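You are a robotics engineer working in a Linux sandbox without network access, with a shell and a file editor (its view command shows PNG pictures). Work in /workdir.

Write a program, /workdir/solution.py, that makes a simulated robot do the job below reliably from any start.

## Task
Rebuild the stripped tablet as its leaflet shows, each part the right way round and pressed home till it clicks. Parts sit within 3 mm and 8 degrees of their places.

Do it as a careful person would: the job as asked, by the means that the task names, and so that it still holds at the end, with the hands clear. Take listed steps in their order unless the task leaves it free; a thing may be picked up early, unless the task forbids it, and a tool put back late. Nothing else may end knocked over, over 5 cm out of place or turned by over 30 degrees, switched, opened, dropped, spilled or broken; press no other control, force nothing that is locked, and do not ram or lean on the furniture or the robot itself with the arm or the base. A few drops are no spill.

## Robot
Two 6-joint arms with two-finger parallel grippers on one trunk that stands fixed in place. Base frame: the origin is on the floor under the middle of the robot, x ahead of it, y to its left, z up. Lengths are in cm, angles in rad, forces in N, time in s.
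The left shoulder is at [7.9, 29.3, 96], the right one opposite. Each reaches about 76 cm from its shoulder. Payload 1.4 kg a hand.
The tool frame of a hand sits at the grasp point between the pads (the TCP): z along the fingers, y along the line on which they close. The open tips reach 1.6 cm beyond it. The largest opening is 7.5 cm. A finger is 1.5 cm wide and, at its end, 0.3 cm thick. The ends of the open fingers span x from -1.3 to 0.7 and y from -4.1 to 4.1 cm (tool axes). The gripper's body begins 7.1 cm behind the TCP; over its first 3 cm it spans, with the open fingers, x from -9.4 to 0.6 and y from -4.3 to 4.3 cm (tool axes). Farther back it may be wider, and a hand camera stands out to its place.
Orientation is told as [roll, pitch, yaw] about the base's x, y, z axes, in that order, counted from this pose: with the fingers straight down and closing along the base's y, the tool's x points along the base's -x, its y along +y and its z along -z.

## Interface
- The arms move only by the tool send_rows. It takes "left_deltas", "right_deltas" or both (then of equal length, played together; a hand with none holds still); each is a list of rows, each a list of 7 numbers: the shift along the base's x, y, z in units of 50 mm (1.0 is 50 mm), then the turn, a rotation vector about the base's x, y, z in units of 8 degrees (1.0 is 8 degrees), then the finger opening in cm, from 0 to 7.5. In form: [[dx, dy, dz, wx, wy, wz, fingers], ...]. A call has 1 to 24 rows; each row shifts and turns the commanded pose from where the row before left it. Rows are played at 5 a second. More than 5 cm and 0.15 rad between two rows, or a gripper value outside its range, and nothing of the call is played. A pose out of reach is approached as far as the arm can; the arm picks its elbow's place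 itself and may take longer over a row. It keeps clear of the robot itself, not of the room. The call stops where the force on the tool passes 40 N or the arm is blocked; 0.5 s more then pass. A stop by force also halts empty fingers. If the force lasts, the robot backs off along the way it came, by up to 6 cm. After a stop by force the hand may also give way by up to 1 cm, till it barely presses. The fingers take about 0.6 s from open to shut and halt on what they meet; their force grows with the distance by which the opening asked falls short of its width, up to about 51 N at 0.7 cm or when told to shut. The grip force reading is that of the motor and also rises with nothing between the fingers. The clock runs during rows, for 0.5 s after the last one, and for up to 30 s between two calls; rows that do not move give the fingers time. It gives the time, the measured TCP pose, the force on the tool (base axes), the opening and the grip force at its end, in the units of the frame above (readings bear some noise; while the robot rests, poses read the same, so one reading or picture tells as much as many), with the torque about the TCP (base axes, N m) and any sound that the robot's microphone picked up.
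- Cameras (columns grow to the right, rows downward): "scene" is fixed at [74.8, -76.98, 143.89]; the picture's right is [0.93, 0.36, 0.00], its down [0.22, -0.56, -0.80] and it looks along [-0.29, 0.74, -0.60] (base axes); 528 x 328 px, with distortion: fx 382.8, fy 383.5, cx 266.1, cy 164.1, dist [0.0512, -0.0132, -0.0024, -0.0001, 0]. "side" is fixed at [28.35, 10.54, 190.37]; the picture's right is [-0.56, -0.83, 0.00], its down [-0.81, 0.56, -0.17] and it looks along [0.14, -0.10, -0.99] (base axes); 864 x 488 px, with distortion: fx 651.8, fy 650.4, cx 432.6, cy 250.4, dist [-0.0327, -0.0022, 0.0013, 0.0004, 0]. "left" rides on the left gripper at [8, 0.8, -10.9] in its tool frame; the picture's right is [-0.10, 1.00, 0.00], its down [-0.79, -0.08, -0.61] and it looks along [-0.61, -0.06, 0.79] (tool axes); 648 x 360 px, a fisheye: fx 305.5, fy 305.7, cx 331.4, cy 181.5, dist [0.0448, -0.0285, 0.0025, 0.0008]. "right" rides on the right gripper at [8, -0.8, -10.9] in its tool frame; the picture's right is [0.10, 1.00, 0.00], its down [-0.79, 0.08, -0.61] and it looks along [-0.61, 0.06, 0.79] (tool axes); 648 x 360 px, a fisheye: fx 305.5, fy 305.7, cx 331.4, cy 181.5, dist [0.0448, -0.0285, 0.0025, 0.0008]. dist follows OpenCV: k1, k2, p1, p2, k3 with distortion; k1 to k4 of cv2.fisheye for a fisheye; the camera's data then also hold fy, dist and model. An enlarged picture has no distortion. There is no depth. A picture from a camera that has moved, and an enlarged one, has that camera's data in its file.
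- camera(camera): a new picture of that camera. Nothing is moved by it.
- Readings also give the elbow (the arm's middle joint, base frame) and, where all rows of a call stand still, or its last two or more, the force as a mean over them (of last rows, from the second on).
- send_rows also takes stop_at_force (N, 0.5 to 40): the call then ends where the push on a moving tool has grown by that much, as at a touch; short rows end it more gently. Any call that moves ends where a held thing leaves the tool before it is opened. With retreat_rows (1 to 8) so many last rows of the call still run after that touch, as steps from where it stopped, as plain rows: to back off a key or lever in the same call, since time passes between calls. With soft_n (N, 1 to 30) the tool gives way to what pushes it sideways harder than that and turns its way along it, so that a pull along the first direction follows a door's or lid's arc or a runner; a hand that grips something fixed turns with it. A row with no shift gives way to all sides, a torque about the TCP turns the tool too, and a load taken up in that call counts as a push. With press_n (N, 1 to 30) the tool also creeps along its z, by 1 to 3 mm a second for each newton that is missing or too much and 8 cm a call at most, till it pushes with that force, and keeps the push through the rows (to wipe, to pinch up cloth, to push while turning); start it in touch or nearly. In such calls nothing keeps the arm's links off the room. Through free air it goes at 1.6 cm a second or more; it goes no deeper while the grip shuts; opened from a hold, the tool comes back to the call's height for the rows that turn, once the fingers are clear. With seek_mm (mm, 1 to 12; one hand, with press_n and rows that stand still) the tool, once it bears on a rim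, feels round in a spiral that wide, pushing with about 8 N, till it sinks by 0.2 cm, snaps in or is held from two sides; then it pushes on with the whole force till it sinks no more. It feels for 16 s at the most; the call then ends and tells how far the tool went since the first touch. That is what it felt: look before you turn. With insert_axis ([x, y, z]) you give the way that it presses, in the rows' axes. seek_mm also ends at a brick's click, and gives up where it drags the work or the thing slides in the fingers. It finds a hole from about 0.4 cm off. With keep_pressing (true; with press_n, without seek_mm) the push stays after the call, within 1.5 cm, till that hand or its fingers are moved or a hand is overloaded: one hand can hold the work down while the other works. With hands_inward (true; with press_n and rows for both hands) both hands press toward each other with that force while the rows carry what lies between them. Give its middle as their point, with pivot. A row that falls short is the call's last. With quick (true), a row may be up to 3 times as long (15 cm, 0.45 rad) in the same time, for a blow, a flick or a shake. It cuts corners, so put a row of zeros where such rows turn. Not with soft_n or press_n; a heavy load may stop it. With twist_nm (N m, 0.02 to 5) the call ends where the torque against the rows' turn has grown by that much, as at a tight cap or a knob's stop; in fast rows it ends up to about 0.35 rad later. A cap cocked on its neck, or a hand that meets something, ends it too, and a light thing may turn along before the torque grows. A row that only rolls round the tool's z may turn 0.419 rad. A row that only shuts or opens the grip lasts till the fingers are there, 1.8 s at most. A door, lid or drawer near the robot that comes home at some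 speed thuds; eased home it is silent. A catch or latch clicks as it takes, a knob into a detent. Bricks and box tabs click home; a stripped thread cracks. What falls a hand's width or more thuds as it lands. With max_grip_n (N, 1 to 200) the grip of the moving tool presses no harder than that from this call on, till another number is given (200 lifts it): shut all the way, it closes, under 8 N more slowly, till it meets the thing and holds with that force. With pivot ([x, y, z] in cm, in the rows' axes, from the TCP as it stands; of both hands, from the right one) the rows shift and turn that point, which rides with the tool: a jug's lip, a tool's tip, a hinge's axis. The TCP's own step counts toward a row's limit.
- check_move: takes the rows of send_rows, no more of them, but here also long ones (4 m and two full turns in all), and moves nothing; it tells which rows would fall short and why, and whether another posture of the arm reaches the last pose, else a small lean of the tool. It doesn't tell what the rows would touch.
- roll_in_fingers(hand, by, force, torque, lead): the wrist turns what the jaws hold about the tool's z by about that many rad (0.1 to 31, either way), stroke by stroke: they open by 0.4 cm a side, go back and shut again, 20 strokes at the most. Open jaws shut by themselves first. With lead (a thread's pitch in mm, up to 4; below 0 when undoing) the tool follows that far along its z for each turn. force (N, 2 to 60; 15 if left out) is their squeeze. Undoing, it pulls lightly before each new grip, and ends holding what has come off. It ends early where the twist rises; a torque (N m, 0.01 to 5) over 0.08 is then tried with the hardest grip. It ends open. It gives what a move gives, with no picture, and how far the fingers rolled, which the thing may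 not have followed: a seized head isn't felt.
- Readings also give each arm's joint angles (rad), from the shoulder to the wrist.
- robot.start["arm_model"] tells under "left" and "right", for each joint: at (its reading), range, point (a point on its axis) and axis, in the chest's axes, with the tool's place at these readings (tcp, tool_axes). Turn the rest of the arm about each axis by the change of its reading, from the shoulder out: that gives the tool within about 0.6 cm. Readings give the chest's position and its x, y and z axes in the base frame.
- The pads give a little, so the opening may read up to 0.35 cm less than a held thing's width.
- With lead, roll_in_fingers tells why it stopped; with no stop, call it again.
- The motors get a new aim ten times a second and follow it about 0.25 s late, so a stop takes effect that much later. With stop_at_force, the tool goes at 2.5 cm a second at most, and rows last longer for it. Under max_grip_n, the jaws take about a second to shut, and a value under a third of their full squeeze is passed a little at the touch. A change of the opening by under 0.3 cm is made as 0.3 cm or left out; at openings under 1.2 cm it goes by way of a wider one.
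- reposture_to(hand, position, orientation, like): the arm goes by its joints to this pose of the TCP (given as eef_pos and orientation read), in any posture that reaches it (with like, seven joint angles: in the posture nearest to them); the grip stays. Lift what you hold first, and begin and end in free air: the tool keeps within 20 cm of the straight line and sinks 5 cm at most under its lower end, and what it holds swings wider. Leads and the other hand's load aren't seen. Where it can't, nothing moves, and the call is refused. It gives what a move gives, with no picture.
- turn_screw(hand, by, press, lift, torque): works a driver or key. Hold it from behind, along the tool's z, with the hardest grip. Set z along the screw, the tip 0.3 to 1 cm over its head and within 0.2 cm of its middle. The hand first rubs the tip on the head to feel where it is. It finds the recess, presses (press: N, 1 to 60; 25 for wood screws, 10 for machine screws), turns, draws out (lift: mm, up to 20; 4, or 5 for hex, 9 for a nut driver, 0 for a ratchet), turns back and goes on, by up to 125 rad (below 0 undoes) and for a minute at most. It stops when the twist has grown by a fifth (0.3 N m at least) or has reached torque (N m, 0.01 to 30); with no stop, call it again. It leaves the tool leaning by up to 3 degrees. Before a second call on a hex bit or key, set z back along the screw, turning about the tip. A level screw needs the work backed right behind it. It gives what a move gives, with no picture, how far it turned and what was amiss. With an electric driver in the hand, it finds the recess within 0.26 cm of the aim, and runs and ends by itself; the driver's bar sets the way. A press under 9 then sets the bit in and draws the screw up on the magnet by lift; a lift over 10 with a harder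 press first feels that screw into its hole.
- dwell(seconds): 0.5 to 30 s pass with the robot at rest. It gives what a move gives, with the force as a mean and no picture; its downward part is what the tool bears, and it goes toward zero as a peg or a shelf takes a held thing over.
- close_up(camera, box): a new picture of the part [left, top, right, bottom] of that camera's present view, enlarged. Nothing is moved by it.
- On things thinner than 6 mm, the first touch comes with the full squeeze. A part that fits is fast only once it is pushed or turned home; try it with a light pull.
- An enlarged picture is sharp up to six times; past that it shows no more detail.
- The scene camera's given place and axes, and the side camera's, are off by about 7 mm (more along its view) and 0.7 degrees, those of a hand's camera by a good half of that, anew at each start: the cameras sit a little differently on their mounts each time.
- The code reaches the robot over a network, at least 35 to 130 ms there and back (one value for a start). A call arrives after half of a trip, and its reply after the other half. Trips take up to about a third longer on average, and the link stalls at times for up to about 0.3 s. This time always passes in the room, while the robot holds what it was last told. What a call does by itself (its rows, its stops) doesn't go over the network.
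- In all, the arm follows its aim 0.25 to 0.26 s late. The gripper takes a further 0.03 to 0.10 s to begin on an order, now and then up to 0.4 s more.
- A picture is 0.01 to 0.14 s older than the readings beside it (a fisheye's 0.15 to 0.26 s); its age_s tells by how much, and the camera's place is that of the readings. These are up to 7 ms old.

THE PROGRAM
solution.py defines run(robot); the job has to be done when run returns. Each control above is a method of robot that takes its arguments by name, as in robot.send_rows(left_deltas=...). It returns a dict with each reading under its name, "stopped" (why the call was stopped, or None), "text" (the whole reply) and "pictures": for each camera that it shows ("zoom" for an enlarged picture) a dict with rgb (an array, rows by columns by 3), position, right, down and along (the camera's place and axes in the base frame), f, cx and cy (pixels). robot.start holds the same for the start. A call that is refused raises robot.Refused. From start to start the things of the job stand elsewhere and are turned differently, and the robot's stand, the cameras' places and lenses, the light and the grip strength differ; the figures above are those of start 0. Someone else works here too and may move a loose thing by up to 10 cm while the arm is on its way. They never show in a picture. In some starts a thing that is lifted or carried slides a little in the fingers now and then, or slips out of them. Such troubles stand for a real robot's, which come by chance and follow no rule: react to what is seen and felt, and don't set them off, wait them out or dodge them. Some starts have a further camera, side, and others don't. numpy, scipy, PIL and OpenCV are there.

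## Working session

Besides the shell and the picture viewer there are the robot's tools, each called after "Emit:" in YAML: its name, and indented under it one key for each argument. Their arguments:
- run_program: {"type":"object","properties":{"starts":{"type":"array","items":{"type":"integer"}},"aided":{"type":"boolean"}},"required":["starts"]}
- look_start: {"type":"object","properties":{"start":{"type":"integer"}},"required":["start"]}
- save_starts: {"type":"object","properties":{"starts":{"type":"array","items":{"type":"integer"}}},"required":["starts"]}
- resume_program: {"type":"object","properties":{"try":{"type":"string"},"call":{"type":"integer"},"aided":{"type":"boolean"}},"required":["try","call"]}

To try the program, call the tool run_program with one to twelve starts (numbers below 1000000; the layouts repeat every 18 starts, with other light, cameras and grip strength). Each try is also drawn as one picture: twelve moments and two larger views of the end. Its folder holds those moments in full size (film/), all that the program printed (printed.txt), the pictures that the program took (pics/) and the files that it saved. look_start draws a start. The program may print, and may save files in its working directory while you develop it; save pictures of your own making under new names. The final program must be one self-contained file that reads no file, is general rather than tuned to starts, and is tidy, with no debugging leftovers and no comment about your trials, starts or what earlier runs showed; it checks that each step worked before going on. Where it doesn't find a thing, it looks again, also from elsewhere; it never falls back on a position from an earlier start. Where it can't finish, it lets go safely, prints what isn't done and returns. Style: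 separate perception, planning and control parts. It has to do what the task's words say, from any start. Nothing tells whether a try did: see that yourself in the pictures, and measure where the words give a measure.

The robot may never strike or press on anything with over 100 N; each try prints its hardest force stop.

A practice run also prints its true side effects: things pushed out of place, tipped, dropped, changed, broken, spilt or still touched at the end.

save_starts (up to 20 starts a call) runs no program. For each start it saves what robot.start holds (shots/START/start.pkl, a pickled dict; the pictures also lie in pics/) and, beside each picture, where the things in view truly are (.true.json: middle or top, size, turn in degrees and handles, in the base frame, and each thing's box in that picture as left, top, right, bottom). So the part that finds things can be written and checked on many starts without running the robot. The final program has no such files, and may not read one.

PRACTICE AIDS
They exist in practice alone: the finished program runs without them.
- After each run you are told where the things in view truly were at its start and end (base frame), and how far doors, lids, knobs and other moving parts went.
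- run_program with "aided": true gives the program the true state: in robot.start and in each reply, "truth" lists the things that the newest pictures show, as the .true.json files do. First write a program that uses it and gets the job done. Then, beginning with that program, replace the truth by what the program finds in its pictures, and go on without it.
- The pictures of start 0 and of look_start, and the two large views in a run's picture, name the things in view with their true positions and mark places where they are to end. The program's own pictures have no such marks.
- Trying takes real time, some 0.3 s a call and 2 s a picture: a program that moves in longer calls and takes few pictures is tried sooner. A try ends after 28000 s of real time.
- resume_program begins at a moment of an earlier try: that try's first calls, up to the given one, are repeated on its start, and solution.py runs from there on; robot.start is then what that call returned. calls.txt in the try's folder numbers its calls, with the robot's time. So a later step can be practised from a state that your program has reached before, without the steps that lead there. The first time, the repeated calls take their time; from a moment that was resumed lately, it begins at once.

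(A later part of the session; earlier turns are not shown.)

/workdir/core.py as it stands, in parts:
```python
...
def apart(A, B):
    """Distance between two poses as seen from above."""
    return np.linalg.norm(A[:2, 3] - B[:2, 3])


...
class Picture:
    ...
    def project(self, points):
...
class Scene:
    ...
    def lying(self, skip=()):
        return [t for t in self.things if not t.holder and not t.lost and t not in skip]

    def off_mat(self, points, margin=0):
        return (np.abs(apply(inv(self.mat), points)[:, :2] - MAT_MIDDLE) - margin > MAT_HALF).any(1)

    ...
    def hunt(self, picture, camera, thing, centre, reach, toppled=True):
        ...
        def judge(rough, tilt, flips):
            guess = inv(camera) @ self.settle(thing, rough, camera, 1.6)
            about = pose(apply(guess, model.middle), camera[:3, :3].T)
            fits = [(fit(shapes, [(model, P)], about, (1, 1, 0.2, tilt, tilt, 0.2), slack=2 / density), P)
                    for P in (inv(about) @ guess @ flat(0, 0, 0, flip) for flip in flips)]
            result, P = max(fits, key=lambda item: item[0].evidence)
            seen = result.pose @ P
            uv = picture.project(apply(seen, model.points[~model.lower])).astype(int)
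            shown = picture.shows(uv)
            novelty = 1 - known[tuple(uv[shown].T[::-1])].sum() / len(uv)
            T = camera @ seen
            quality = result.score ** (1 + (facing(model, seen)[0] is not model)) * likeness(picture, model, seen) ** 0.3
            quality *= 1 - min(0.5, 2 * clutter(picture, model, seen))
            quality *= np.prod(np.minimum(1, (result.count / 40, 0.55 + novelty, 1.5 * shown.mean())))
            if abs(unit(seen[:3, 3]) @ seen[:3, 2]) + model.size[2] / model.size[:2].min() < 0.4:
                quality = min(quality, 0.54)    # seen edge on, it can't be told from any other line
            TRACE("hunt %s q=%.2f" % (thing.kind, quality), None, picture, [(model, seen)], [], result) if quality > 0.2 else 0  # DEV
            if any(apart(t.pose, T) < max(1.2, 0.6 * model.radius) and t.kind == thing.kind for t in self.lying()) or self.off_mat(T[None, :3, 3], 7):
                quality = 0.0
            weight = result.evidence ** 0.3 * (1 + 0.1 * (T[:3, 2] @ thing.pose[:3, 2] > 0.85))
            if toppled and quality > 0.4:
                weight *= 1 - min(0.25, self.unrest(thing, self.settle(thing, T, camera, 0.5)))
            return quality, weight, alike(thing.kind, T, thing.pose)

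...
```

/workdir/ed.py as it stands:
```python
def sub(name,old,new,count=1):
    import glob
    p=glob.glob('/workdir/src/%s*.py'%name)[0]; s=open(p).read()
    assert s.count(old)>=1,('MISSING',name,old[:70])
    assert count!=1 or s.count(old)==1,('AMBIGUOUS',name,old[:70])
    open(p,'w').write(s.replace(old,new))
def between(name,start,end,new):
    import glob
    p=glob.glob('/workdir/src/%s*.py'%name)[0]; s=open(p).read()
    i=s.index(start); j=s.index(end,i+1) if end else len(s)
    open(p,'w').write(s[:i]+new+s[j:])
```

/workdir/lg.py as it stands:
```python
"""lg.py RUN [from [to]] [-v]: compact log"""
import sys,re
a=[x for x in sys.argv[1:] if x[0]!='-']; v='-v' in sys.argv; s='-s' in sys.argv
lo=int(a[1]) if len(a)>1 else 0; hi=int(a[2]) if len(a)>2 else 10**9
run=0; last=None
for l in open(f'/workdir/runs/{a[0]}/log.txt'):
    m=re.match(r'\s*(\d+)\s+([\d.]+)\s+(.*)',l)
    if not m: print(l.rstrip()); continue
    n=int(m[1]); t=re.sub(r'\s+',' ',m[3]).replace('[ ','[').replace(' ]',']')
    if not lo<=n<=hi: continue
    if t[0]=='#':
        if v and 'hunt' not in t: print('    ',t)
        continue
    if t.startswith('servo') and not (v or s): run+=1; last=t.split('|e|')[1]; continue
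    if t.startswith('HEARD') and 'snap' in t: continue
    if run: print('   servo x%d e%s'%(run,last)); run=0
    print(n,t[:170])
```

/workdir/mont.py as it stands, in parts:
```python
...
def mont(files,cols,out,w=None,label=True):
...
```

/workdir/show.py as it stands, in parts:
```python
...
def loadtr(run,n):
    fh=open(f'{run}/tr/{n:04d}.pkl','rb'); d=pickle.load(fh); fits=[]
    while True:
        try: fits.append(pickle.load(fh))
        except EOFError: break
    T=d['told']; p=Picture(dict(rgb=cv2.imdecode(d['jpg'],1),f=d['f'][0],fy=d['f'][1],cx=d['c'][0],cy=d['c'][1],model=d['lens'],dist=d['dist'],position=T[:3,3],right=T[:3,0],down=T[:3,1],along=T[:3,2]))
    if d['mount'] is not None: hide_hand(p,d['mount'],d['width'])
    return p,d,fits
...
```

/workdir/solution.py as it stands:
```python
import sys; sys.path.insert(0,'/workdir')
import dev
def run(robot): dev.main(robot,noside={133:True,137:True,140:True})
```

```bash
cd /workdir && cat dev.py | head -120; cat hk_95.py; sed -n 150,160p src/10_catalogue.py; python lg.py 042_start137 732 790 -v | grep -n "#" | head -30
```

```text
import core,pickle,time,os,traceback,shutil
from core import *
np.set_printoptions(precision=3,suppress=True,linewidth=200)
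N=[0]; SPY=[None]; T0=time.time()
NAMES={'tablet main board':'main board','tablet socket board':'socket board','large shield can':'large can','small shield can':'small can','copper heat sink':'heat sink','tablet ribbon':'ribbon','vibration motor':'motor','tablet speaker':'speaker','tablet battery':'battery'}
def log(*a):
    s=SPY[0]
    with open('log.txt','a') as f: print('%4d %6.1f'%(s.n,s.clock) if s else '',*a,file=f)
def trace(tag,arm,picture,group,context,result):
    if not hasattr(picture,'n'):
        N[0]+=1; picture.n=N[0]
    key={id(m):k for k,m in MODELS.items()}
    os.makedirs('tr',exist_ok=True)
    f='tr/%04d.pkl'%picture.n
    if not os.path.exists(f):
        pickle.dump(dict(jpg=cv2.imencode('.jpg',picture.rgb.astype(np.uint8),[1,90,cv2.IMWRITE_JPEG_SAMPLING_FACTOR,cv2.IMWRITE_JPEG_SAMPLING_FACTOR_444])[1],f=picture.f,c=picture.c,lens=picture.lens,dist=picture.dist,told=picture.told,mount=arm.mount if arm else None,width=arm.width if arm else None,side=arm.side if arm else None,q=arm.q if arm else None),open(f,'wb'))
    pickle.dump((tag,[(key[id(m)],T) for m,T in group],[(key[id(m)],T) for m,T in context],result.score),open(f,'ab'))
    log('        #%d %s %.2f %d'%(picture.n,tag,result.score,result.count))
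def motion(arm,before,aims):
    with open('arm.pkl','ab') as f: pickle.dump((SPY[0].n,arm.side,before,np.array(aims),arm.q,arm.play.copy(),arm.width),f)
def report(job,thing,home):
    s=SPY[0]; txt=str(unstep(inv(home)@thing.pose))
    c=[t for t in s.truth or [] if NAMES.get(t['name'],t['name']).split()[-1] in thing.kind and np.hypot(*(np.array(t['centre'][:2])-home[:2,3]))<2]
    return txt+' '+' '.join('TRUE %s %s yaw %s tilt %s z %s'%(t['name'],t['centre'],t['yaw'],t['tilt'],t['foot_top_z']) for t in c)
def truth(thing):
    t={k:v for x in SPY[0].truth or [] for k in ('cover','shell') for v in [x] if k in x['name']}
    return ' '.join('%s %s %s %s %s'%(k,v['centre'],v['yaw'],v['tilt'],v['foot_top_z']) for k,v in t.items())
class Spy:
    """counts calls, keeps last truth"""
    def __init__(s,robot): s.r=robot; s.n=0; s.truth=robot.start.get('truth'); s.start=robot.start; s.Refused=robot.Refused; s.clock=0; s.pics=0; SPY[0]=s
    def __getattr__(s,name):
        f=getattr(s.r,name)
        def g(**k):
            s.n+=1; s.pics+=name in('close_up','camera')
            r=f(**k); s.truth=r.get('truth') or s.truth; s.clock=float(r['text'].split('clock:')[1].split()[0]) if 'clock:' in r['text'] else s.clock; s.last=r
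            if r.get('stopped'): log('   STOPPED',name,r['stopped'])
            return r
        return g
class P(pickle.Pickler):
    def persistent_id(s,o):
        if isinstance(o,Spy): return 'spy'
        if isinstance(o,Model): return next(k for k,m in MODELS.items() if m is o)
class U(pickle.Unpickler):
    def find_class(s,m,n): return Job if n=='Dropper' else super().find_class(m,n)
    def persistent_load(s,k): return SPY[0] if k=='spy' else MODELS[k]
def checkpoint(job,name):
    os.makedirs('ck',exist_ok=True); s=SPY[0]
    with open('ck/%d.pkl'%s.n,'wb') as f: P(f).dump((job,s.n,N[0]))
    log('CHECKPOINT',s.n,name,'pics %d real %.0fs cpu %.0fs'%(s.pics,time.time()-T0,time.process_time()))
def main(robot,only=None,resume=None,noside=False,hook=None):
    """only: indexes of SEATS to do; resume: (run, call)"""
    robot=Spy(robot); core.TRACE=trace; core.MOTION=motion; core.LOG=log; core.REPORT=report; core.TRUTH=truth; core.CHECKPOINT=checkpoint
    shutil.copy('/workdir/core.py','core_used.txt')
    num=int(os.getcwd().split('start')[-1].split('/')[0]) if 'start' in os.getcwd() else -1
    only,resume,noside,hook=(v.get(num) if isinstance(v,dict) else v for v in (only,resume,noside,hook))
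    if noside: robot.start['pictures'].pop('side',None)
    try:
        if resume:
            job,robot.n,N[0]=U(open('/workdir/runs/%s/ck/%d.pkl'%resume,'rb')).load()
            job.__dict__.setdefault('oddities',[])
            for t in job.scene.things: t.__dict__.setdefault('haunts',[])
        else: job=Job(robot)
        if only is not None: job.left=[s for k,s in enumerate(SEATS) if k in only and s in job.left]
        if hook: exec(open('/workdir/'+hook).read(),dict(globals(),job=job,robot=robot))
        else: job.run()
    except Exception:
        log(traceback.format_exc()); print(traceback.format_exc()[-400:])
    print('calls %d pics %d clock %.0f real %.0f cpu %.0f'%(robot.n,robot.pics,robot.clock,time.time()-T0,time.process_time()))
for a in job.arms:
    a.read(robot.start); a.command=a.tool; a.aim=a.q
job.arms[1].parked=False; job.arms[1].opening=0.
t=job.scene.first('small can'); t.rest(job.shell,levelled(job.home(job.left[0]),MAT_TOP),False); t.lost=True
job.ear.forget(); job.run()
    return Model([box(0, 0, 1.4, 1.9, 0, 0.7, BLACK, 0.1), mark(0, -0.72, 1.22, 0.36, 0.7, (185, 110, 68))])


def motor():
    return Model([box(0, 0, 1.3, 1.3, 0, 0.46, RED, 0.65), mark(0, 0, 1.0, 1.0, 0.47, SILVER, 0.5, True)])


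def headphone_socket():
    return Model([box(0, 0, 1.6, 1.0, 0, 0.57, GREEN, 0.1), mark(0.48, 0, 0.42, 0.82, 0.59, GOLD, 0, True)])


1:     #212 sight 0.86 1004
2:     #212 measure rear camera 1.00 65
6:     #213 sight 0.88 824
7:     #213 measure motor 0.97 64
8:     #214 sight 0.93 551
9:     #214 measure motor 0.93 63
11:     #215 sight 0.94 596
12:     #215 measure motor 0.96 65
14:     #216 sight 0.93 478
15:     #216 measure motor 0.94 65
17:     #217 sight 0.93 462
18:     #217 measure motor 0.94 29
20:     #218 sight 0.89 1956
21:     #218 measure motor 0.94 30
22:     #219 sight 0.91 1548
23:     #219 measure motor 1.00 32
25:     #220 sight 0.88 1364
26:     #220 measure motor 0.81 25
28:     #221 sight 0.91 1469
29:     #221 measure motor 0.81 26
31:     #222 sight 0.92 1481
32:     #222 measure motor 0.81 26
34:     #223 sight 0.92 1434
35:     #223 measure motor 0.81 26
37:     #224 sight 0.90 1384
38:     #224 measure motor 0.81 26
40:     #225 sight 0.92 1405
41:     #225 measure motor 0.81 26
43:     #226 sight 0.92 1776
44:     #226 measure motor 0.91 62
```

```bash
cd /workdir && cat src/50_skills.py
```

```text
Tolerance = namedtuple("Tolerance", "along across height tilt yaw")     # across is the way the fingers close
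WIDE_VIEW = [150, 0, 510, 220]
PARKING = 26, 48, 96            # x, distance from the middle, z


class Skills:
    """What the hands can do with a thing, each under the eye of their cameras."""

    def __init__(self, robot):
        self.scene, self.ear = Scene(), Ear()
        self.arms = [Arm(robot, side, self.ear) for side in ("left", "right")]
        self.planner = Planner(self.scene, self.arms)
        self.errand = None      # the arm that set out last, and the hand's pose that it made for

    @property
    def shell(self):
        return self.scene.bases["shell"].anchor

    def other(self, arm):
        return self.arms[arm is self.arms[0]]

    # -- getting about

    def park(self, arm):
        x, y, z = PARKING
        y *= np.sign(arm.chain.points[0, 1])
        arm.synchronise()
        above = lifted(arm.tool, np.clip(86 - arm.tool[2, 3], 0, 8))
        arm.travel(arm.chain.solve(above), arm.chain.solve(pose((x, y, z), leaning(np.sign(y) * 0.7, 0))))
        arm.parked = True

    def load(self, arm):
        return next((thing for thing in self.scene.things if thing.holder is arm), None)

    def cruising_height(self, arm, here, hand, anchor):
        """How high the fingertips must be for the hand and its load to pass over all between two poses."""
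        load = self.load(arm)
        body = [BULK, *(BLADE + (0, side * (max(arm.width, arm.opening) / 2 + 0.5), 0) for side in (-1, 1))]
        body = np.vstack(body + ([apply(load.local, load.model.skin[::3])] if load else []))
        start, end = (arm.belief.joints(lifted(T, 3), anchor) for T in (here, hand))
        height = MAT_TOP + 1.0
        for q in np.linspace(start, end, int(np.abs(end - start).max() / 0.06 + apart(here, hand) / 3) + 2):
            T = arm.belief.hand(q, anchor)
            points = apply(T, body)
            height = max(height, T[2, 3] + (self.scene.ceiling(points, 2.2) - points[:, 2]).max())
        return height + (1.3 + 0.06 * load.model.radius if load else 2.5)

    def surface(self, arm, anchor):
        """Raise the fingertips over whatever lies between them."""
        tips = arm.hand(anchor)[None, :3, 3]
        depth = self.scene.ceiling(tips, 0.5)[0] + 0.3 - tips[0, 2]
        if depth > 0:
            arm.sink(-depth - 0.4)

    def go(self, arm, hand, anchor, opening, alone=True):
        """Take the hand to a pose, low over whatever is on the way."""
        self.errand = arm, hand
        if alone and not self.other(arm).parked:
            self.park(self.other(arm))
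        arm.synchronise()
        if abs(opening - arm.opening) > 0.3:
            self.surface(arm, anchor)
        arm.opening = opening
        here, arm.parked = arm.hand(anchor), False
        if apart(here, hand) > 2.5 or angle_between(here, hand) > 0.3:
            height = self.cruising_height(arm, here, hand, anchor)
            ends = [lifted(T, max(0, height - T[2, 3])) for T in (here, hand)]
            arm.travel(*(arm.belief.joints(T, anchor) for T in ends), 2.8 if self.load(arm) else 4.0)
            if hand[2, 3] > height - 0.3:
                return
        elif hand[2, 3] > here[2, 3] + 1:
            return arm.travel(*(arm.belief.joints(T, anchor) for T in (lifted(here, hand[2, 3] - here[2, 3]), hand)))
        self.glide(arm, hand, anchor)

    def glide(self, arm, hand, anchor):
        tool = arm.belief.tool(hand, anchor)
        if arm.chain.inverse(tool)[1] < 0.3:
            raise Setback("out of reach")
        arm.glide(arm.chain.solve(tool))

    def servo(self, arm, anchor, look, target, point, tolerance, hover=0.0, tries=14, done=lambda: False):
        """Look and step till a point of the hand (in its own frame) is where target() wants it, or till done().
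        With `hover` it ends that much higher, on the arc along which the shoulder will lower it."""
        gain, last, misses = np.ones(6), np.zeros(6), []
        for count in range(tries + 1):
            look()
            if done():
                return
            tool = arm.belief.tool(target(), anchor, q=arm.q)
            if arm.chain.inverse(tool)[1] < 0.3:
                raise Setback("out of reach")
            goal, lever = arm.chain.solve(tool), arm.lever(anchor, point)
            spin = arm.chain.jacobian(arm.q)[3:]
            if np.linalg.norm(np.r_[lever[:2], 8 * spin] @ (goal - arm.q)) > (2.8 if hover else 1.2):
                raise Setback("the work is not where it was")
            across = unit(arm.tool[:3, 1] * (1, 1, 0))
            weights = np.vstack([np.cross(across, (0, 0, 1)) @ lever / tolerance.along, across @ lever / tolerance.across,
                                 spin[:2] / tolerance.tilt, spin[2] / tolerance.yaw])
            if hover:
                weights -= np.outer(weights[:, 1], lever[2] / lever[2, 1])
            error, excess = weights @ (goal - arm.q), lever[2] @ (arm.q - goal) - hover
            LOG("      servo", (error * (tolerance.along, tolerance.across, tolerance.tilt, tolerance.tilt, tolerance.yaw)).round(3), "z %.2f" % excess, "|e| %.1f" % np.linalg.norm(error))  # DEV
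            level = abs(excess) < tolerance.height * (1 + 0.04 * count)
            if count == tries and hover and np.linalg.norm(error) > 4:
                raise Setback("the hand can't be steered to its place")
            if np.linalg.norm(error) < 1.2 + 0.05 * count and level or count == tries:
                return
            misses.append(np.linalg.norm(error))
            if hover and len(misses) > 3 and min(misses[-4:]) > max(2.0, 0.75 * max(misses[-4:])):
                hover, excess, level, misses = hover + 0.3, excess - 0.3, False, []     # something may be in the way
            steps, wrist = np.zeros(6), weights[:, 3:]
            steps[3:] = np.linalg.solve(wrist.T @ wrist + 100 * np.eye(3), wrist.T @ error)
            strayed = abs(excess) > 1.5 or abs(goal[2] - arm.q[2]) > 0.05
            if np.linalg.norm(error - weights @ steps) > 0.9 + 0.04 * count or strayed:
                goal[1] += hover / lever[2, 1]
                arm.glide(goal)
                gain, last = np.ones(6), np.zeros(6)
                if np.abs(arm.q - goal).max() > 0.08:
                    raise Setback("the hand has met something")
            elif not level:
                sunk = arm.sink(excess)
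                if hover and excess > 0.5 and sunk < 0.2 * excess:
                    raise Setback("the hand has met something")
            else:
                stuck = (steps * last > 0) & (np.abs(steps) > 0.6 * np.abs(last))
                gain, last = np.where(stuck, np.minimum(1.6 * gain, 3.0), 1.0), steps
                arm.nudge(steps + np.clip((gain - 1) * steps, -0.005, 0.005))

    # -- looking

    def view(self, arm, anchor, reach, skip=(), box=CLOSE_VIEW, limit=2.5):
        """Take a picture and tell the arm where it is. Returns the picture and whether the anchor showed.
        A surprise is looked at twice, as the arm may have been swaying. If it stays and is beyond
        the limit, it is the anchor that has moved."""
        jumps = []
        while len(jumps) < 2:
            picture = arm.picture(box)
            sighting = self.scene.sight(arm, picture, anchor, skip, reach)
            if sighting is None:
                return picture, False
            (hand, covariance), believed = sighting, arm.hand(anchor)
            jumps.append((hand - believed)[:2, 3])
            jump, doubt = np.linalg.norm(jumps[-1]), arm.belief.doubt(arm.q, anchor)[:2].max()
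            if jump < 3 * doubt:
                break
            LOG("   JUMP", unstep(inv(believed) @ hand), "doubt %.2f" % doubt)  # DEV
            arm.dwell(0.7)
        else:
            sway = np.linalg.norm(jumps[1] - jumps[0])
            covariance = covariance + np.diag(np.repeat([sway, sway / 25], 3) ** 2)
            jump = max(0, jump - 2 * sway)
            anchor.jolt(jump)
        if arm.belief.knows(anchor) and jump + 8 * abs(yaw_of(hand @ inv(believed))) > limit * (1 + doubt):
            self.scene.move_anchor(anchor, believed @ inv(hand) @ anchor.pose, 1.0)
            raise Setback("the shell or a tray has moved")
        arm.belief.note(arm.q, anchor, hand, covariance)
        return picture, True

    def follow_creep(self):
        """Guess the shell's or a tray's pose anew when many small pushes have added up."""
        for arm, base in itertools.product(self.arms, self.scene.bases.values()):
            T = arm.hand(Anchor(base.pose)) @ inv(arm.hand(base.anchor)) @ base.pose
            if misfit(base.model, T, base.pose) > 4:
                LOG("   CREPT", base.kind, unstep(inv(base.pose) @ T))  # DEV
                self.scene.move_anchor(base.anchor, T, 0)
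                base.anchor.renew()

    def observe(self, arm, thing, reach=3.0, sure=False):
        """Take a picture and update where a lying thing is, and the hand with it. Returns how well it showed.
        One that doesn't show is looked for, unless it is sure to be where it was."""
        picture, grounded = self.view(arm, thing.anchor, reach, [thing])
        score, local, firm = self.scene.track(arm, picture, thing, grounded)
        if score < 0.6 and not sure:
            thing.lost = True
            found = self.scene.hunt(picture, arm.camera(thing.anchor), thing, thing.pose[:3, 3],
                                    max(4.0, 0.7 * reach), score < 0.45)
            if found and found[0][0] > max(0.55, score + 0.1):
                thing.rest(thing.anchor, found[0][1], False)
                score, local, firm = self.scene.track(arm, picture, thing, grounded)
            if score < 0.45:
                raise Setback(f"the {thing.kind} is not where it was")
        if score > 0.45:
            thing.local, thing.firm, thing.lost = local, firm, False
            self.check_way(arm, picture, thing)
        return score

    def inspect(self, arm, thing):
        """Take a picture and update where the hand is, and a held thing in it."""
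        self.check_grip(arm, thing)
        picture, _ = self.view(arm, thing.anchor, 4.0 * (thing.kind != "cover"))
        result = self.scene.measure(arm, picture, thing, thing.grasped, (0.08, 0.08, 0.02, 0.02, 0.02, 0.04), 0.2)
        if result.score < 0.6 or misfit(thing.model, result.pose, thing.grasped) > 0.12:
            loose = self.scene.measure(arm, picture, thing, thing.grasped, (0.5, 0.5, 0.15, 0.15, 0.15, 0.1), 0.9)
            if loose.score > max(0.45, result.score + 0.03):
                LOG("   SLID", unstep(inv(thing.grasped) @ loose.pose))  # DEV
                result, thing.grasped = loose, loose.pose
        if result.score > 0.45:
            thing.local = result.pose
            self.check_way(arm, picture, thing)

    def watch(self, arm, thing):
        """Update where the cover is, which hides the shell from the hand above it, by the other hand's view."""
        eye = self.other(arm)
        if eye.parked:
            self.go(eye, self.planner.post(eye), self.shell, OPEN, alone=False)
            eye.relax()
        picture, _ = self.view(eye, self.shell, 3.0)

        def best_fit(guesses):
            return max((self.scene.measure(eye, picture, thing, inv(self.shell.pose) @ T, (1, 1, 0.5, 0.05, 0.05, 0.05), slack)
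                        for T in guesses for slack in (0.4, 1.5)), key=lambda r: r.score)

        result = best_fit([thing.pose])
        if result.score < 0.55:
            yaws = yaw_of(thing.pose) + np.linspace(-0.2, 0.2, 5)
            found = search(picture, eye.camera(self.shell), [(thing.model, np.eye(4))], thing.pose[:3, 3], 8, yaws, 3)
            result = best_fit([thing.pose] + [T for _, T in found])
        if result.score < 0.4:
            raise Setback(f"the {thing.kind} does not show")
        if thing.holder:
            noise = np.diag(np.repeat([0.01, 0.001], 3) ** 2)
            arm.belief.note(arm.q, self.shell, self.shell.pose @ result.pose @ inv(thing.local), noise)
        else:
            thing.local = result.pose
        LOG("   watch", unstep(result.pose), TRUTH(thing))  # DEV
        self.check_way(eye, picture, thing)
        return result.score

    def check_way(self, arm, picture, thing):
        """Turn a thing's pose half round if its print keeps showing that way."""
        if thing.kind in SYMMETRY or thing.toppled:
            return
        vote = way_round(picture, thing.model, inv(arm.camera(thing.anchor)) @ thing.pose)
        thing.doubts = thing.doubts + 1 if vote < -0.15 else 0
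        LOG("   WAY %.2f" % vote, thing.kind) if vote < 0.1 else 0  # DEV
        if thing.doubts >= 3:
            thing.local = thing.grasped = thing.local @ flat(0, 0, 0, np.pi)
            thing.doubts = 0
            raise Setback(f"the {thing.kind} is the other way round")

    def check_grip(self, arm, thing):
        if abs(arm.width - thing.width) > 0.3:
            arm.fingers(0)
        if arm.width < min(HANDLING[thing.kind].size or thing.model.size[:2]) - 0.55:
            thing.rest(thing.anchor, levelled(thing.pose, MAT_TOP), False)
            thing.lost = True
            raise Setback(f"the {thing.kind} is not in the fingers")

    def look_at(self, point, anchor, distance, box=CLOSE_VIEW, **choice):
        """Take a hand to where it sees a point. Returns the arm, its picture and whether the anchor showed."""
        vantage = self.planner.vantage(point, anchor, distance, **choice)
        if vantage is None:
            raise Setback("nowhere to look from")
        arm, hand = vantage
        self.go(arm, hand, anchor, OPEN)
        return arm, *self.view(arm, anchor, 11.0, box=box)

    # -- handling

    def pick(self, hold, thing):
        """Close the fingers on a thing, and find how it sits in them."""
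        arm, grip, anchor, model = hold.arm, hold.grip, thing.anchor, thing.model
        planned = hold.pose @ grip.hand
        hover, gap = thing.top - apply(planned, BLADE[:4])[:, 2].min() + 0.5, (hold.opening - grip.width) / 2
        middle = np.array([-FINGER_END / 2, 0, 0])

        def target():
            swing = turn((0, 0, yaw_of(thing.pose @ inv(hold.pose))))
            return pose(apply(thing.pose @ inv(hold.pose), planned[:3, 3]), swing @ planned[:3, :3])

        def look(reach=3.0):
            self.observe(arm, thing, reach)
            if misfit(model, thing.pose, hold.pose) > 2.0 or tilt_of(thing.pose @ inv(hold.pose)) > 0.22:
                raise Setback(f"the {thing.kind} has moved")

        self.go(arm, lifted(target(), hover + 3), anchor, hold.opening)
        look(11.0)
        now = self.planner.hold(arm, thing, grip, thing.pose, anchor, True)
        if now is None or now.cost > hold.cost + 3:
            raise Setback(f"the {thing.kind} can't be taken as planned")
        self.glide(arm, lifted(target(), hover), anchor)
        tilt, along = min(0.06, 0.15 / grip.width), 0.12 if thing.kind == "motor" else 0.2
        self.servo(arm, anchor, look, target, middle, Tolerance(along, min(0.2, 0.4 * gap), 0.3, tilt, 0.04), hover)
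        excess, tips = arm.hand(anchor)[2, 3] - target()[2, 3], fingertips(target(), hold.opening)
        if (self.scene.ground(tips, [thing]) - tips[:, 2]).max() > -0.08:
            arm.sink(excess + 0.35, True)     # a thin part on flat ground is taken with the tips on that ground
        else:
            arm.sink(excess)
            self.servo(arm, anchor, look, lambda: lifted(target(), -0.09), middle,
                       Tolerance(1.6 * along, 0.25, 0.2, 2 * tilt, 0.08), tries=5)
        self.close(arm, thing, hold)
        arm.sink(-0.9)
        self.check_grip(arm, thing)

    def close(self, arm, thing, hold):
        arm.fingers(0, max_grip_n=40 if thing.kind == "cover" else 22)
        try:
            if abs(arm.width - hold.grip.width + 0.1) > 0.4:
                raise Setback(f"the fingers missed the {thing.kind}")
            hand = arm.hand(thing.anchor)
            across = unit(hand[:3, 1] * (1, 1, 0))
            centred = pose(across * (across @ (hand[:3, 3] - thing.pose[:3, 3]))) @ thing.pose
            thing.rest(thing.anchor, centred, thing.firm)
            self.observe(arm, thing, sure=True)
        except Setback:
            arm.fingers(hold.opening)
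            arm.sink(-1.5)
            raise
        thing.local = thing.grasped = inv(arm.hand(thing.anchor)) @ thing.pose
        thing.holder, thing.width, thing.haunts = arm, arm.width, []
        LOG("   closed w %.2f" % arm.width, "tips at", inv(thing.local)[:3, 3])  # DEV

    def place(self, hold, thing, anchor, allowed, watched=False):
        """Put a held thing down at the hold's pose, with no corner farther off than allowed.
        One that its seat catches is let go at once, since lifting it would lift the shell."""
        arm, model = hold.arm, thing.model
        thing.anchor, floor = anchor, apply(hold.pose, model.corners)[:, 2].min()
        tips = fingertips(hold.pose @ inv(thing.local), arm.width)
        drop = np.clip((self.scene.ground(tips) - tips[:, 2]).max(), 0, 0.5)    # the fingertips land first by so much
        goal, hover = lifted(hold.pose, drop), 0.5 + 0.03 * model.radius
        tolerance = Tolerance(0.45 * allowed, 0.45 * allowed, 0.22, min(0.05, max(0.2, 0.4 * allowed) / model.radius),
                              0.4 * allowed / model.radius)

        def target():
            return goal @ inv(thing.local)

        def gap():
            return apply(thing.pose, model.corners)[:, 2].min() - floor - drop

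        def look():
            self.watch(arm, thing) if watched else self.inspect(arm, thing)

        def caught():
            return self.ear.latched and gap() < 0.3

        def land():
            for leniency in (1, 1.1, 1.2, 1.3, 4):
                self.servo(arm, anchor, look, target, thing.local[:3, 3], tolerance, hover, done=caught)
                for _ in range(0 if caught() else 3):
                    arm.sink(gap() + 0.13 + 1.5 * arm.belief.doubt(arm.q, anchor)[2], True)
                    look()
                    LOG("   landed", unstep(inv(goal) @ thing.pose), "gap %.2f drop %.2f" % (gap(), drop))  # DEV
                    if gap() < 0.13:
                        break
                if caught() or misfit(model, thing.pose, goal) < allowed * leniency:
                    return
                arm.sink(gap() - hover)
            raise Setback(f"the {thing.kind} could not be laid in its place")

        if watched:
            self.inspect(arm, thing)
        doubt = arm.belief.doubt(arm.belief.joints(target(), anchor), anchor)[2]
        self.go(arm, lifted(target(), hover + (4.5 if watched else min(2.5, 1.2 + 3 * doubt))), anchor, 0.0)
        look()
        self.glide(arm, lifted(target(), hover), anchor)
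        try:
            land()
        except Setback:
            if not caught():
                raise
        T = levelled(thing.pose, floor)
        arm.fingers(hold.opening)
        thing.rest(anchor, T, thing.kind != "cover")
        anchor.jolt(0.1)
        arm.sink(HANDLING[thing.kind].tips - model.high[2] - 0.9)
        self.watch(arm, thing) if watched else self.observe(arm, thing)
        LOG("   lies", unstep(inv(levelled(goal, floor)) @ thing.pose))  # DEV
        return arm

    def turn_back(self, thing, hold, hand, anchor):
        """Take a toppled part, turn the hand to a pose low over the mat and let it go there."""
        arm = hold.arm
        self.pick(hold, thing)
        thing.anchor = anchor
        self.go(arm, lifted(hand, 2.5), anchor, 0.0)
        self.inspect(arm, thing)
        self.glide(arm, lifted(hand, 0.8), anchor)
        arm.sink(1.0, True)
        self.check_grip(arm, thing)
        thing.rest(anchor, thing.pose, False)
        thing.lost = True
        arm.fingers(arm.width + 1.5)
        arm.sink(-2.5)

    def touch(self, poke, thing, point, look, precision):
        """Set closed fingers lightly on a point of a thing."""
        arm, anchor = poke.arm, thing.anchor
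        offset = pose(-point()) @ poke.hand

        def target():
            return pose(point()) @ offset

        near = apart(arm.hand(anchor), target()) < 2.5
        if near:
            self.surface(arm, anchor)
            arm.fingers(0)
        self.go(arm, lifted(target(), 0.8 if near else 3.0), anchor, 0.0)
        if not near:
            look()
            self.glide(arm, lifted(target(), 0.8), anchor)
        self.servo(arm, anchor, look, target, poke.tip, Tolerance(precision, precision, 0.45, 0.1, 0.2), 0.8)
        arm.sink(arm.hand(anchor)[2, 3] - target()[2, 3] + 0.35, True)
        return -arm.lever(anchor, poke.tip)[2] / STIFFNESS      # the aim's offset for each newton downwards

    def press(self, thing, spot, forces, prefer):
        """Push a thing down at a spot in short, ever firmer strokes till it clicks."""
        def point():
            return apply(thing.pose, (*spot, thing.model.height(np.array([spot], float))[0]))

        def look():
            self.view(poke.arm, thing.anchor, 3.0)

        poke = self.planner.poke(thing, point(), max(forces), prefer)
        if poke is None:
            raise Setback(f"the {thing.kind} is out of reach")
        arm, clicks = poke.arm, self.ear.clicks
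        newton = self.touch(poke, thing, point, look, min(0.3, 0.15 * thing.model.size[:2].min()))
        base = arm.q + arm.lead(SHOULDER)
        try:
            arm.ramp(base + 5 * newton, 2)
            for force in itertools.takewhile(lambda _: self.ear.clicks == clicks, forces):
                aims = [base + share * newton for share in (0.5 * force, force, force, force, 0.5 * force, 5)]
                arm.send(aims, quick=True)
                LOG("   pushed", force, "lag %.1f" % np.linalg.norm(arm.chain.forward(aims[1])[:3, 3] - arm.tool[:3, 3]), "tip", apply(inv(thing.pose) @ arm.hand(thing.anchor), poke.tip))  # DEV
            arm.ramp(arm.rest(), 2)
            arm.sink(-1.2)
        except Setback:     # the arm could push no harder and has drawn back
            self.planner.snags.append(self.errand)
            thing.anchor.jolt(1.0)
        thing.anchor.jolt(0.4)
        return arm

    def slide(self, thing, choices, shift, force, look):
        """Move a thing along under a fingertip, set on the handiest spot of the first
        choice that has any within reach. Returns the arm and how far the fingertip went."""
        for spots in choices:
            spots = np.c_[spots, thing.model.height(np.array(spots, float))]
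            pokes = [(self.planner.poke(thing, apply(thing.pose, spot), force, shift=shift), spot) for spot in spots]
            poke, spot = min(pokes, key=lambda item: item[0].cost if item[0] else np.inf)
            if poke:
                break
        else:
            raise Setback(f"the {thing.kind} is out of reach")
        arm, anchor = poke.arm, thing.anchor
        LOG("   slide", thing.kind, arm.side, "spot", spot, "shift", shift, "pitch %.0f" % np.degrees(tilt_of(poke.hand @ pose(rot=DOWN))))  # DEV
        newton = self.touch(poke, thing, lambda: apply(thing.pose, spot), lambda: look(arm), 0.35)
        start = arm.hand(anchor)
        goal = arm.belief.joints(pose(shift) @ start, anchor)
        drag = 0.5 * unit(shift) @ arm.lever(anchor, poke.tip) / STIFFNESS      # against the friction on the ground
        arm.ramp(arm.q + arm.lead(SHOULDER) + force * newton, 3)
        arm.glide(goal, 0.6, force * (newton + drag))
        for _ in range(3):
            went = (apply(arm.hand(anchor), poke.tip) - apply(start, poke.tip))
            LOG("   went", went, "hand turned", rotvec(arm.hand(anchor)[:3, :3] @ start[:3, :3].T), "lag", arm.aim - arm.q)  # DEV
            if np.linalg.norm(shift - went) < 0.8:
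                break
            arm.ramp(arm.aim + goal - arm.q, 4)
        went = (apply(arm.hand(anchor), poke.tip) - apply(start, poke.tip)) * (1, 1, 0)
        arm.ramp(arm.rest(), 2)
        arm.sink(-2.0)
        return arm, went

    def drag(self, thing, shift):
        """Slide a loose thing to where it can be taken."""
        grid = np.array(list(itertools.product((-1, 0, 1), repeat=2)))
        choices = [np.unique(grid * np.maximum(thing.model.size[:2] / 2 - inset, 0), axis=0) for inset in (1.3, 0.55)]
        arm, went = self.slide(thing, choices, shift, 6, lambda arm: self.observe(arm, thing))
        thing.rest(thing.anchor, pose(went) @ thing.pose, False)
        thing.shifts += 1
        self.observe(arm, thing)
        LOG("   dragged to", thing.pose[:3, 3], "yaw %.0f tilt %.0f" % (np.degrees(yaw_of(thing.pose)), np.degrees(tilt_of(thing.pose))))  # DEV
```

```bash
cd /workdir && python - <<'E'
from show import *
ims=[]
for run,ns in (('runs/042_start137',(214,215,216,217,220,225,226,227,228,229)),):
    for n in ns:
        p,d,f=loadtr(run,n)
        uv=None
        for tag,g,c,s in f:
            for k,T in g+c:
                if k=='motor': uv=p.project(T[None,:3,3])[0]
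        if uv is None: continue
        u,v=uv.astype(int); im=p.rgb.astype(np.uint8)[max(0,v-45):v+45,max(0,u-45):u+45]
        ims.append(cv2.resize(im,(300,300),interpolation=cv2.INTER_CUBIC))
mont(ims,5,'v/a.png',None)
E
```

```text
(no output)
```

View /workdir/v/a.png

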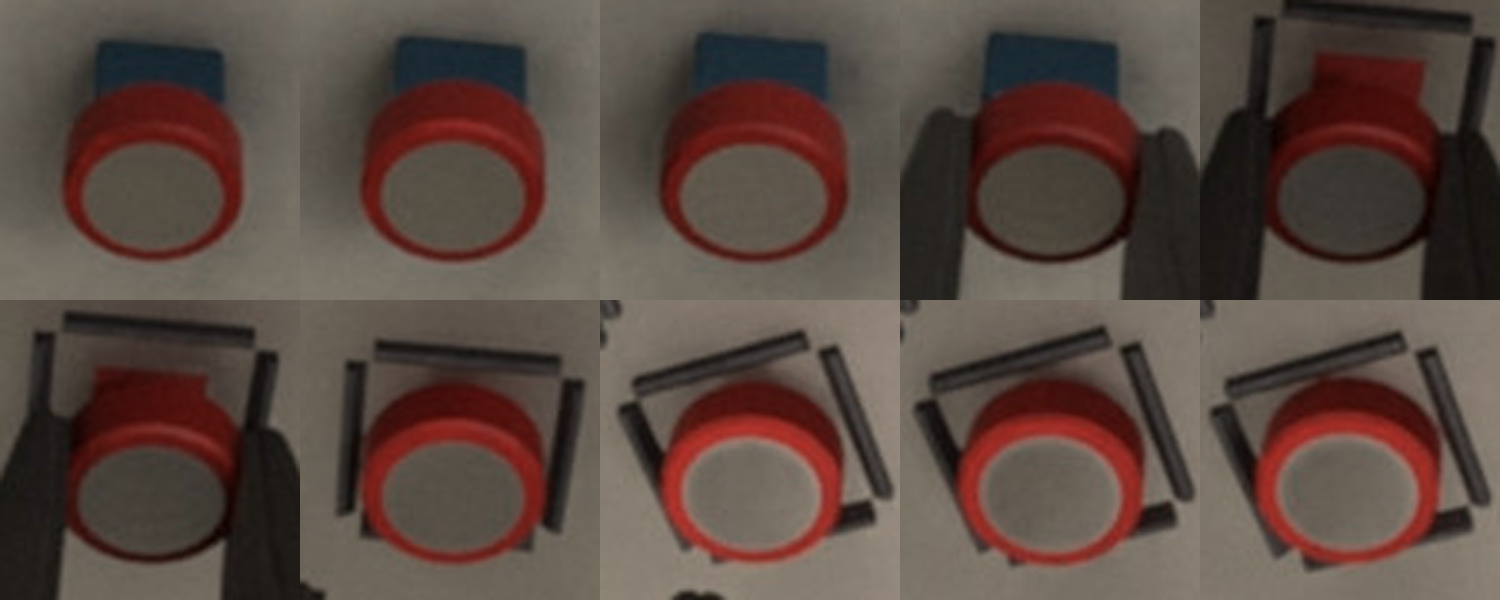

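```bash
cd /workdir && cp -r src src_042 && cat > e42.py <<'E'
from ed import *
sub('25','''            if any(apart(t.pose, T) < max(1.2, 0.6 * model.radius) and t.kind == thing.kind for t in self.lying()) or self.off_mat(T[None, :3, 3], 7):
                quality = 0.0
''','''            twin = any(apart(t.pose, T) < max(1.2, 0.6 * model.radius) and t.kind == thing.kind for t in self.lying())
            if twin or self.off_mat(T[None, :3, 3], 7) and apart(T, thing.pose) > 13:
                quality = 0.0
''')
E
python e42.py && cat > hk_motor.py <<'E'
num=int(os.getcwd().split('start')[-1].split('/')[0])
job.left=[job.left[0]._replace(at=(*job.left[0].at,np.radians({142:50,133:-70}[num])))]
job.run()
E
for s in 142 133; do python lg.py 042_start$s | grep "fit motor"; done; cat build.py
```

```text
550 CHECKPOINT 550 == fit motor pics 182 real 1352s cpu 156s
566 CHECKPOINT 566 == fit motor pics 183 real 1200s cpu 115s
"""python build.py            -> core.py (with DEV lines)
python build.py final      -> also solution.py (self-contained)
python build.py dev "k=v"  -> also solution.py stub calling dev.main(robot, k=v)"""
import glob,sys,re
src=''.join(open(f).read() for f in sorted(glob.glob('/workdir/src/*.py')))
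open('/workdir/core.py','w').write(src.rstrip()+'\n')
if len(sys.argv)>1 and sys.argv[1]=='final':
    out='\n'.join(l for l in src.split('\n') if not l.endswith('# DEV'))
    out=re.sub(r'\n+(# =====+\n# \w)',r'\n\n\n\1',out).rstrip()+'\n'
    compile(out,'solution.py','exec'); open('/workdir/solution.py','w').write(out); print(len(out.split('\n')),'lines')
if len(sys.argv)>1 and sys.argv[1]=='dev':
    open('/workdir/solution.py','w').write("import sys; sys.path.insert(0,'/workdir')\nimport dev\ndef run(robot): dev.main(robot,%s)\n"%(sys.argv[2] if len(sys.argv)>2 else ''))
```

```bash
cd /workdir && python build.py dev "resume={142:('042_start142',550),133:('042_start133',566),135:('042_start135',1116)},hook={142:'hk_motor.py',133:'hk_motor.py'}" && cat solution.py; sed -n '548,552p' runs/042_start142/calls.txt | cut -c1-100
```

```text
import sys; sys.path.insert(0,'/workdir')
import dev
def run(robot): dev.main(robot,resume={142:('042_start142',550),133:('042_start133',566),135:('042_start135',1116)},hook={142:'hk_motor.py',133:'hk_motor.py'})
548 748.0 s send_rows
549 748.1 s close_up
550 748.4 s close_up
551 749.7 s reposture_to
552 755.1 s send_rows
```

Emit:
resume_program:
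  try: "042_start135"
  call: 1116
  aided: true

```text
start 135: the program ran to its end; ended at 1584 s after 89 calls; force stops 0; side effects: none; picture: runs/043_start135/film.png
truly, at the start (base frame, cm): tablet main board middle [38.3, -20.9, 75.6], turned -95.0 degrees; tablet socket board middle [37.5, -30.7, 75.7], turned -95.0 degrees; large shield can middle [32.1, -16.9, 75.5], turned -95.0 degrees; small shield can middle [31.7, -22.1, 75.5], turned -95.0 degrees; copper heat sink middle [31.1, -28.8, 75.5], turned -95.0 degrees; tablet ribbon middle [47.4, -36.2, 75.6], turned -95.0 degrees; rear camera middle [32.3, 45.0, 75.8], turned -125.0 degrees; selfie camera middle [29.8, 41.5, 75.7], turned -125.0 degrees; modem middle [30.5, -35.7, 75.6], turned -95.0 degrees; headphone socket middle [27.3, 37.9, 75.7], turned -125.0 degrees; vibration motor middle [37.0, -36.5, 75.6], turned -95.0 degrees; antenna middle [24.4, 33.7, 75.7], turned -125.0 degrees; antenna middle [30.0, 31.7, 75.7], turned -125.0 degrees; tablet speaker middle [35.9, 40.2, 75.8], turned -125.0 degrees; tablet speaker middle [33.1, 36.1, 75.8], turned -125.0 degrees; tablet battery middle [27.7, 1.4, 74.9], turned -106.0 degrees
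truly, at the end (base frame, cm): tablet main board middle [44.3, 2.9, 74.7], turned -90.0 degrees; tablet socket board middle [32.3, 2.8, 74.8], turned -89.0 degrees; large shield can middle [44.9, 4.3, 75.0], turned -89.0 degrees; small shield can middle [44.9, 1.1, 75.0], turned -89.0 degrees; copper heat sink middle [44.9, 2.9, 75.3], turned -90.0 degrees; tablet ribbon middle [37.8, 2.8, 75.0], turned -90.0 degrees; rear camera middle [44.4, 12.1, 74.9], turned -89.0 degrees; selfie camera middle [45.1, 9.3, 74.8], turned -89.0 degrees; modem middle [40.2, 12.2, 74.8], turned -88.0 degrees; headphone socket middle [39.2, -7.8, 74.9], turned -91.0 degrees; vibration motor middle [38.0, -5.6, 74.8], turned -90.0 degrees; antenna middle [42.6, -6.8, 74.8], turned -90.0 degrees; antenna middle [45.6, -4.5, 74.8], turned -90.0 degrees; tablet speaker middle [34.0, -6.4, 74.9], turned -90.0 degrees; tablet speaker middle [33.8, 12.0, 74.9], turned -89.0 degrees; tablet battery middle [37.7, 6.8, 74.9], turned -89.0 degrees
Done: every part has clicked home.
calls 1205 pics 24 clock 1584 real 1293 cpu 18
```

Emit:
resume_program:
  try: "042_start142"
  call: 550
  aided: true

```text
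start 142: the program ran to its end; ended at 824 s after 67 calls; force stops 0; side effects: none; picture: runs/044_start142/film.png
truly, at the start (base frame, cm): tablet main board middle [41.1, -8.9, 75.6], turned -104.0 degrees; tablet socket board middle [38.7, -18.4, 75.7], turned -104.0 degrees; large shield can middle [35.6, -4.0, 75.5], turned -104.0 degrees; small shield can middle [34.3, -9.0, 75.5], turned -104.0 degrees; copper heat sink middle [32.7, -15.5, 75.5], turned -104.0 degrees; tablet ribbon middle [47.7, -25.4, 75.6], turned -104.0 degrees; rear camera middle [24.3, 42.6, 75.8], turned -86.0 degrees; selfie camera middle [24.5, 38.3, 75.7], turned -86.0 degrees; modem middle [31.1, -22.2, 75.6], turned -104.0 degrees; headphone socket middle [24.8, 34.0, 75.7], turned -86.0 degrees; vibration motor middle [37.3, -24.1, 75.6], turned -104.0 degrees; antenna middle [25.1, 28.8, 75.7], turned -86.0 degrees; antenna middle [30.8, 30.7, 75.7], turned -86.0 degrees; tablet speaker middle [30.1, 41.1, 75.8], turned -86.0 degrees; tablet speaker middle [30.4, 36.1, 75.8], turned -86.0 degrees; tablet battery middle [50.4, -13.9, 75.7], turned 55.0 degrees
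truly, at the end (base frame, cm): tablet main board middle [44.4, 13.0, 74.7], turned -90.0 degrees; tablet socket board middle [32.4, 13.1, 74.8], turned -90.0 degrees; large shield can middle [45.0, 14.4, 75.0], turned -90.0 degrees; small shield can middle [45.0, 11.2, 75.0], turned -90.0 degrees; copper heat sink middle [45.0, 13.0, 75.3], turned -90.0 degrees; tablet ribbon middle [37.8, 13.0, 75.0], turned -90.0 degrees; rear camera middle [44.6, 22.2, 74.9], turned -90.0 degrees; selfie camera middle [45.2, 19.4, 74.8], turned -90.0 degrees; modem middle [40.4, 22.4, 74.8], turned -91.0 degrees; headphone socket middle [24.8, 34.0, 75.7], turned -86.0 degrees; vibration motor middle [37.9, 4.6, 74.8], turned -41.0 degrees; antenna middle [25.1, 28.8, 75.7], turned -86.0 degrees; antenna middle [30.8, 30.7, 75.7], turned -86.0 degrees; tablet speaker middle [30.1, 41.1, 75.8], turned -86.0 degrees; tablet speaker middle [30.4, 36.1, 75.8], turned -86.0 degrees; tablet battery middle [50.4, -13.9, 75.7], turned 55.0 degrees
Done: every part has clicked home.
calls 617 pics 21 clock 824 real 755 cpu 5
```

Emit:
resume_program:
  try: "042_start133"
  call: 566
  aided: true

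```text
start 133: the program ran to its end; ended at 792 s after 66 calls; force stops 0; side effects: none; picture: runs/045_start133/film.png
truly, at the start (base frame, cm): tablet main board middle [47.2, -3.1, 75.6], turned -84.0 degrees; tablet socket board middle [48.3, -12.8, 75.7], turned -84.0 degrees; large shield can middle [40.3, -0.4, 75.5], turned -84.0 degrees; small shield can middle [40.9, -5.5, 75.5], turned -84.0 degrees; copper heat sink middle [41.7, -12.2, 75.5], turned -84.0 degrees; tablet ribbon middle [59.1, -16.3, 75.6], turned -84.0 degrees; rear camera middle [28.3, 50.2, 75.8], turned -69.0 degrees; selfie camera middle [29.9, 46.2, 75.7], turned -69.0 degrees; modem middle [42.4, -19.1, 75.6], turned -84.0 degrees; headphone socket middle [31.4, 42.2, 75.7], turned -69.0 degrees; vibration motor middle [48.9, -18.7, 75.6], turned -84.0 degrees; antenna middle [33.3, 37.3, 75.7], turned -69.0 degrees; antenna middle [38.1, 40.8, 75.7], turned -69.0 degrees; tablet speaker middle [34.3, 50.5, 75.8], turned -69.0 degrees; tablet speaker middle [36.2, 45.9, 75.8], turned -69.0 degrees; tablet battery middle [61.0, 10.9, 74.5], turned 147.0 degrees
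truly, at the end (base frame, cm): tablet main board middle [49.0, 17.8, 74.7], turned -90.0 degrees; tablet socket board middle [37.0, 17.9, 74.8], turned -91.0 degrees; large shield can middle [49.6, 19.2, 75.0], turned -90.0 degrees; small shield can middle [49.5, 16.0, 75.0], turned -91.0 degrees; copper heat sink middle [49.6, 17.8, 75.3], turned -91.0 degrees; tablet ribbon middle [42.4, 17.9, 75.0], turned -91.0 degrees; rear camera middle [49.2, 27.1, 74.9], turned -91.0 degrees; selfie camera middle [49.8, 24.2, 74.8], turned -91.0 degrees; modem middle [45.0, 27.3, 74.8], turned -90.0 degrees; headphone socket middle [31.4, 42.2, 75.7], turned -69.0 degrees; vibration motor middle [42.5, 9.5, 74.8], turned -162.0 degrees; antenna middle [33.3, 37.3, 75.7], turned -69.0 degrees; antenna middle [38.1, 40.8, 75.7], turned -69.0 degrees; tablet speaker middle [34.3, 50.5, 75.8], turned -69.0 degrees; tablet speaker middle [36.2, 45.9, 75.8], turned -69.0 degrees; tablet battery middle [61.0, 10.9, 74.5], turned 147.0 degrees
Done: every part has clicked home.
calls 632 pics 17 clock 792 real 860 cpu 5
```

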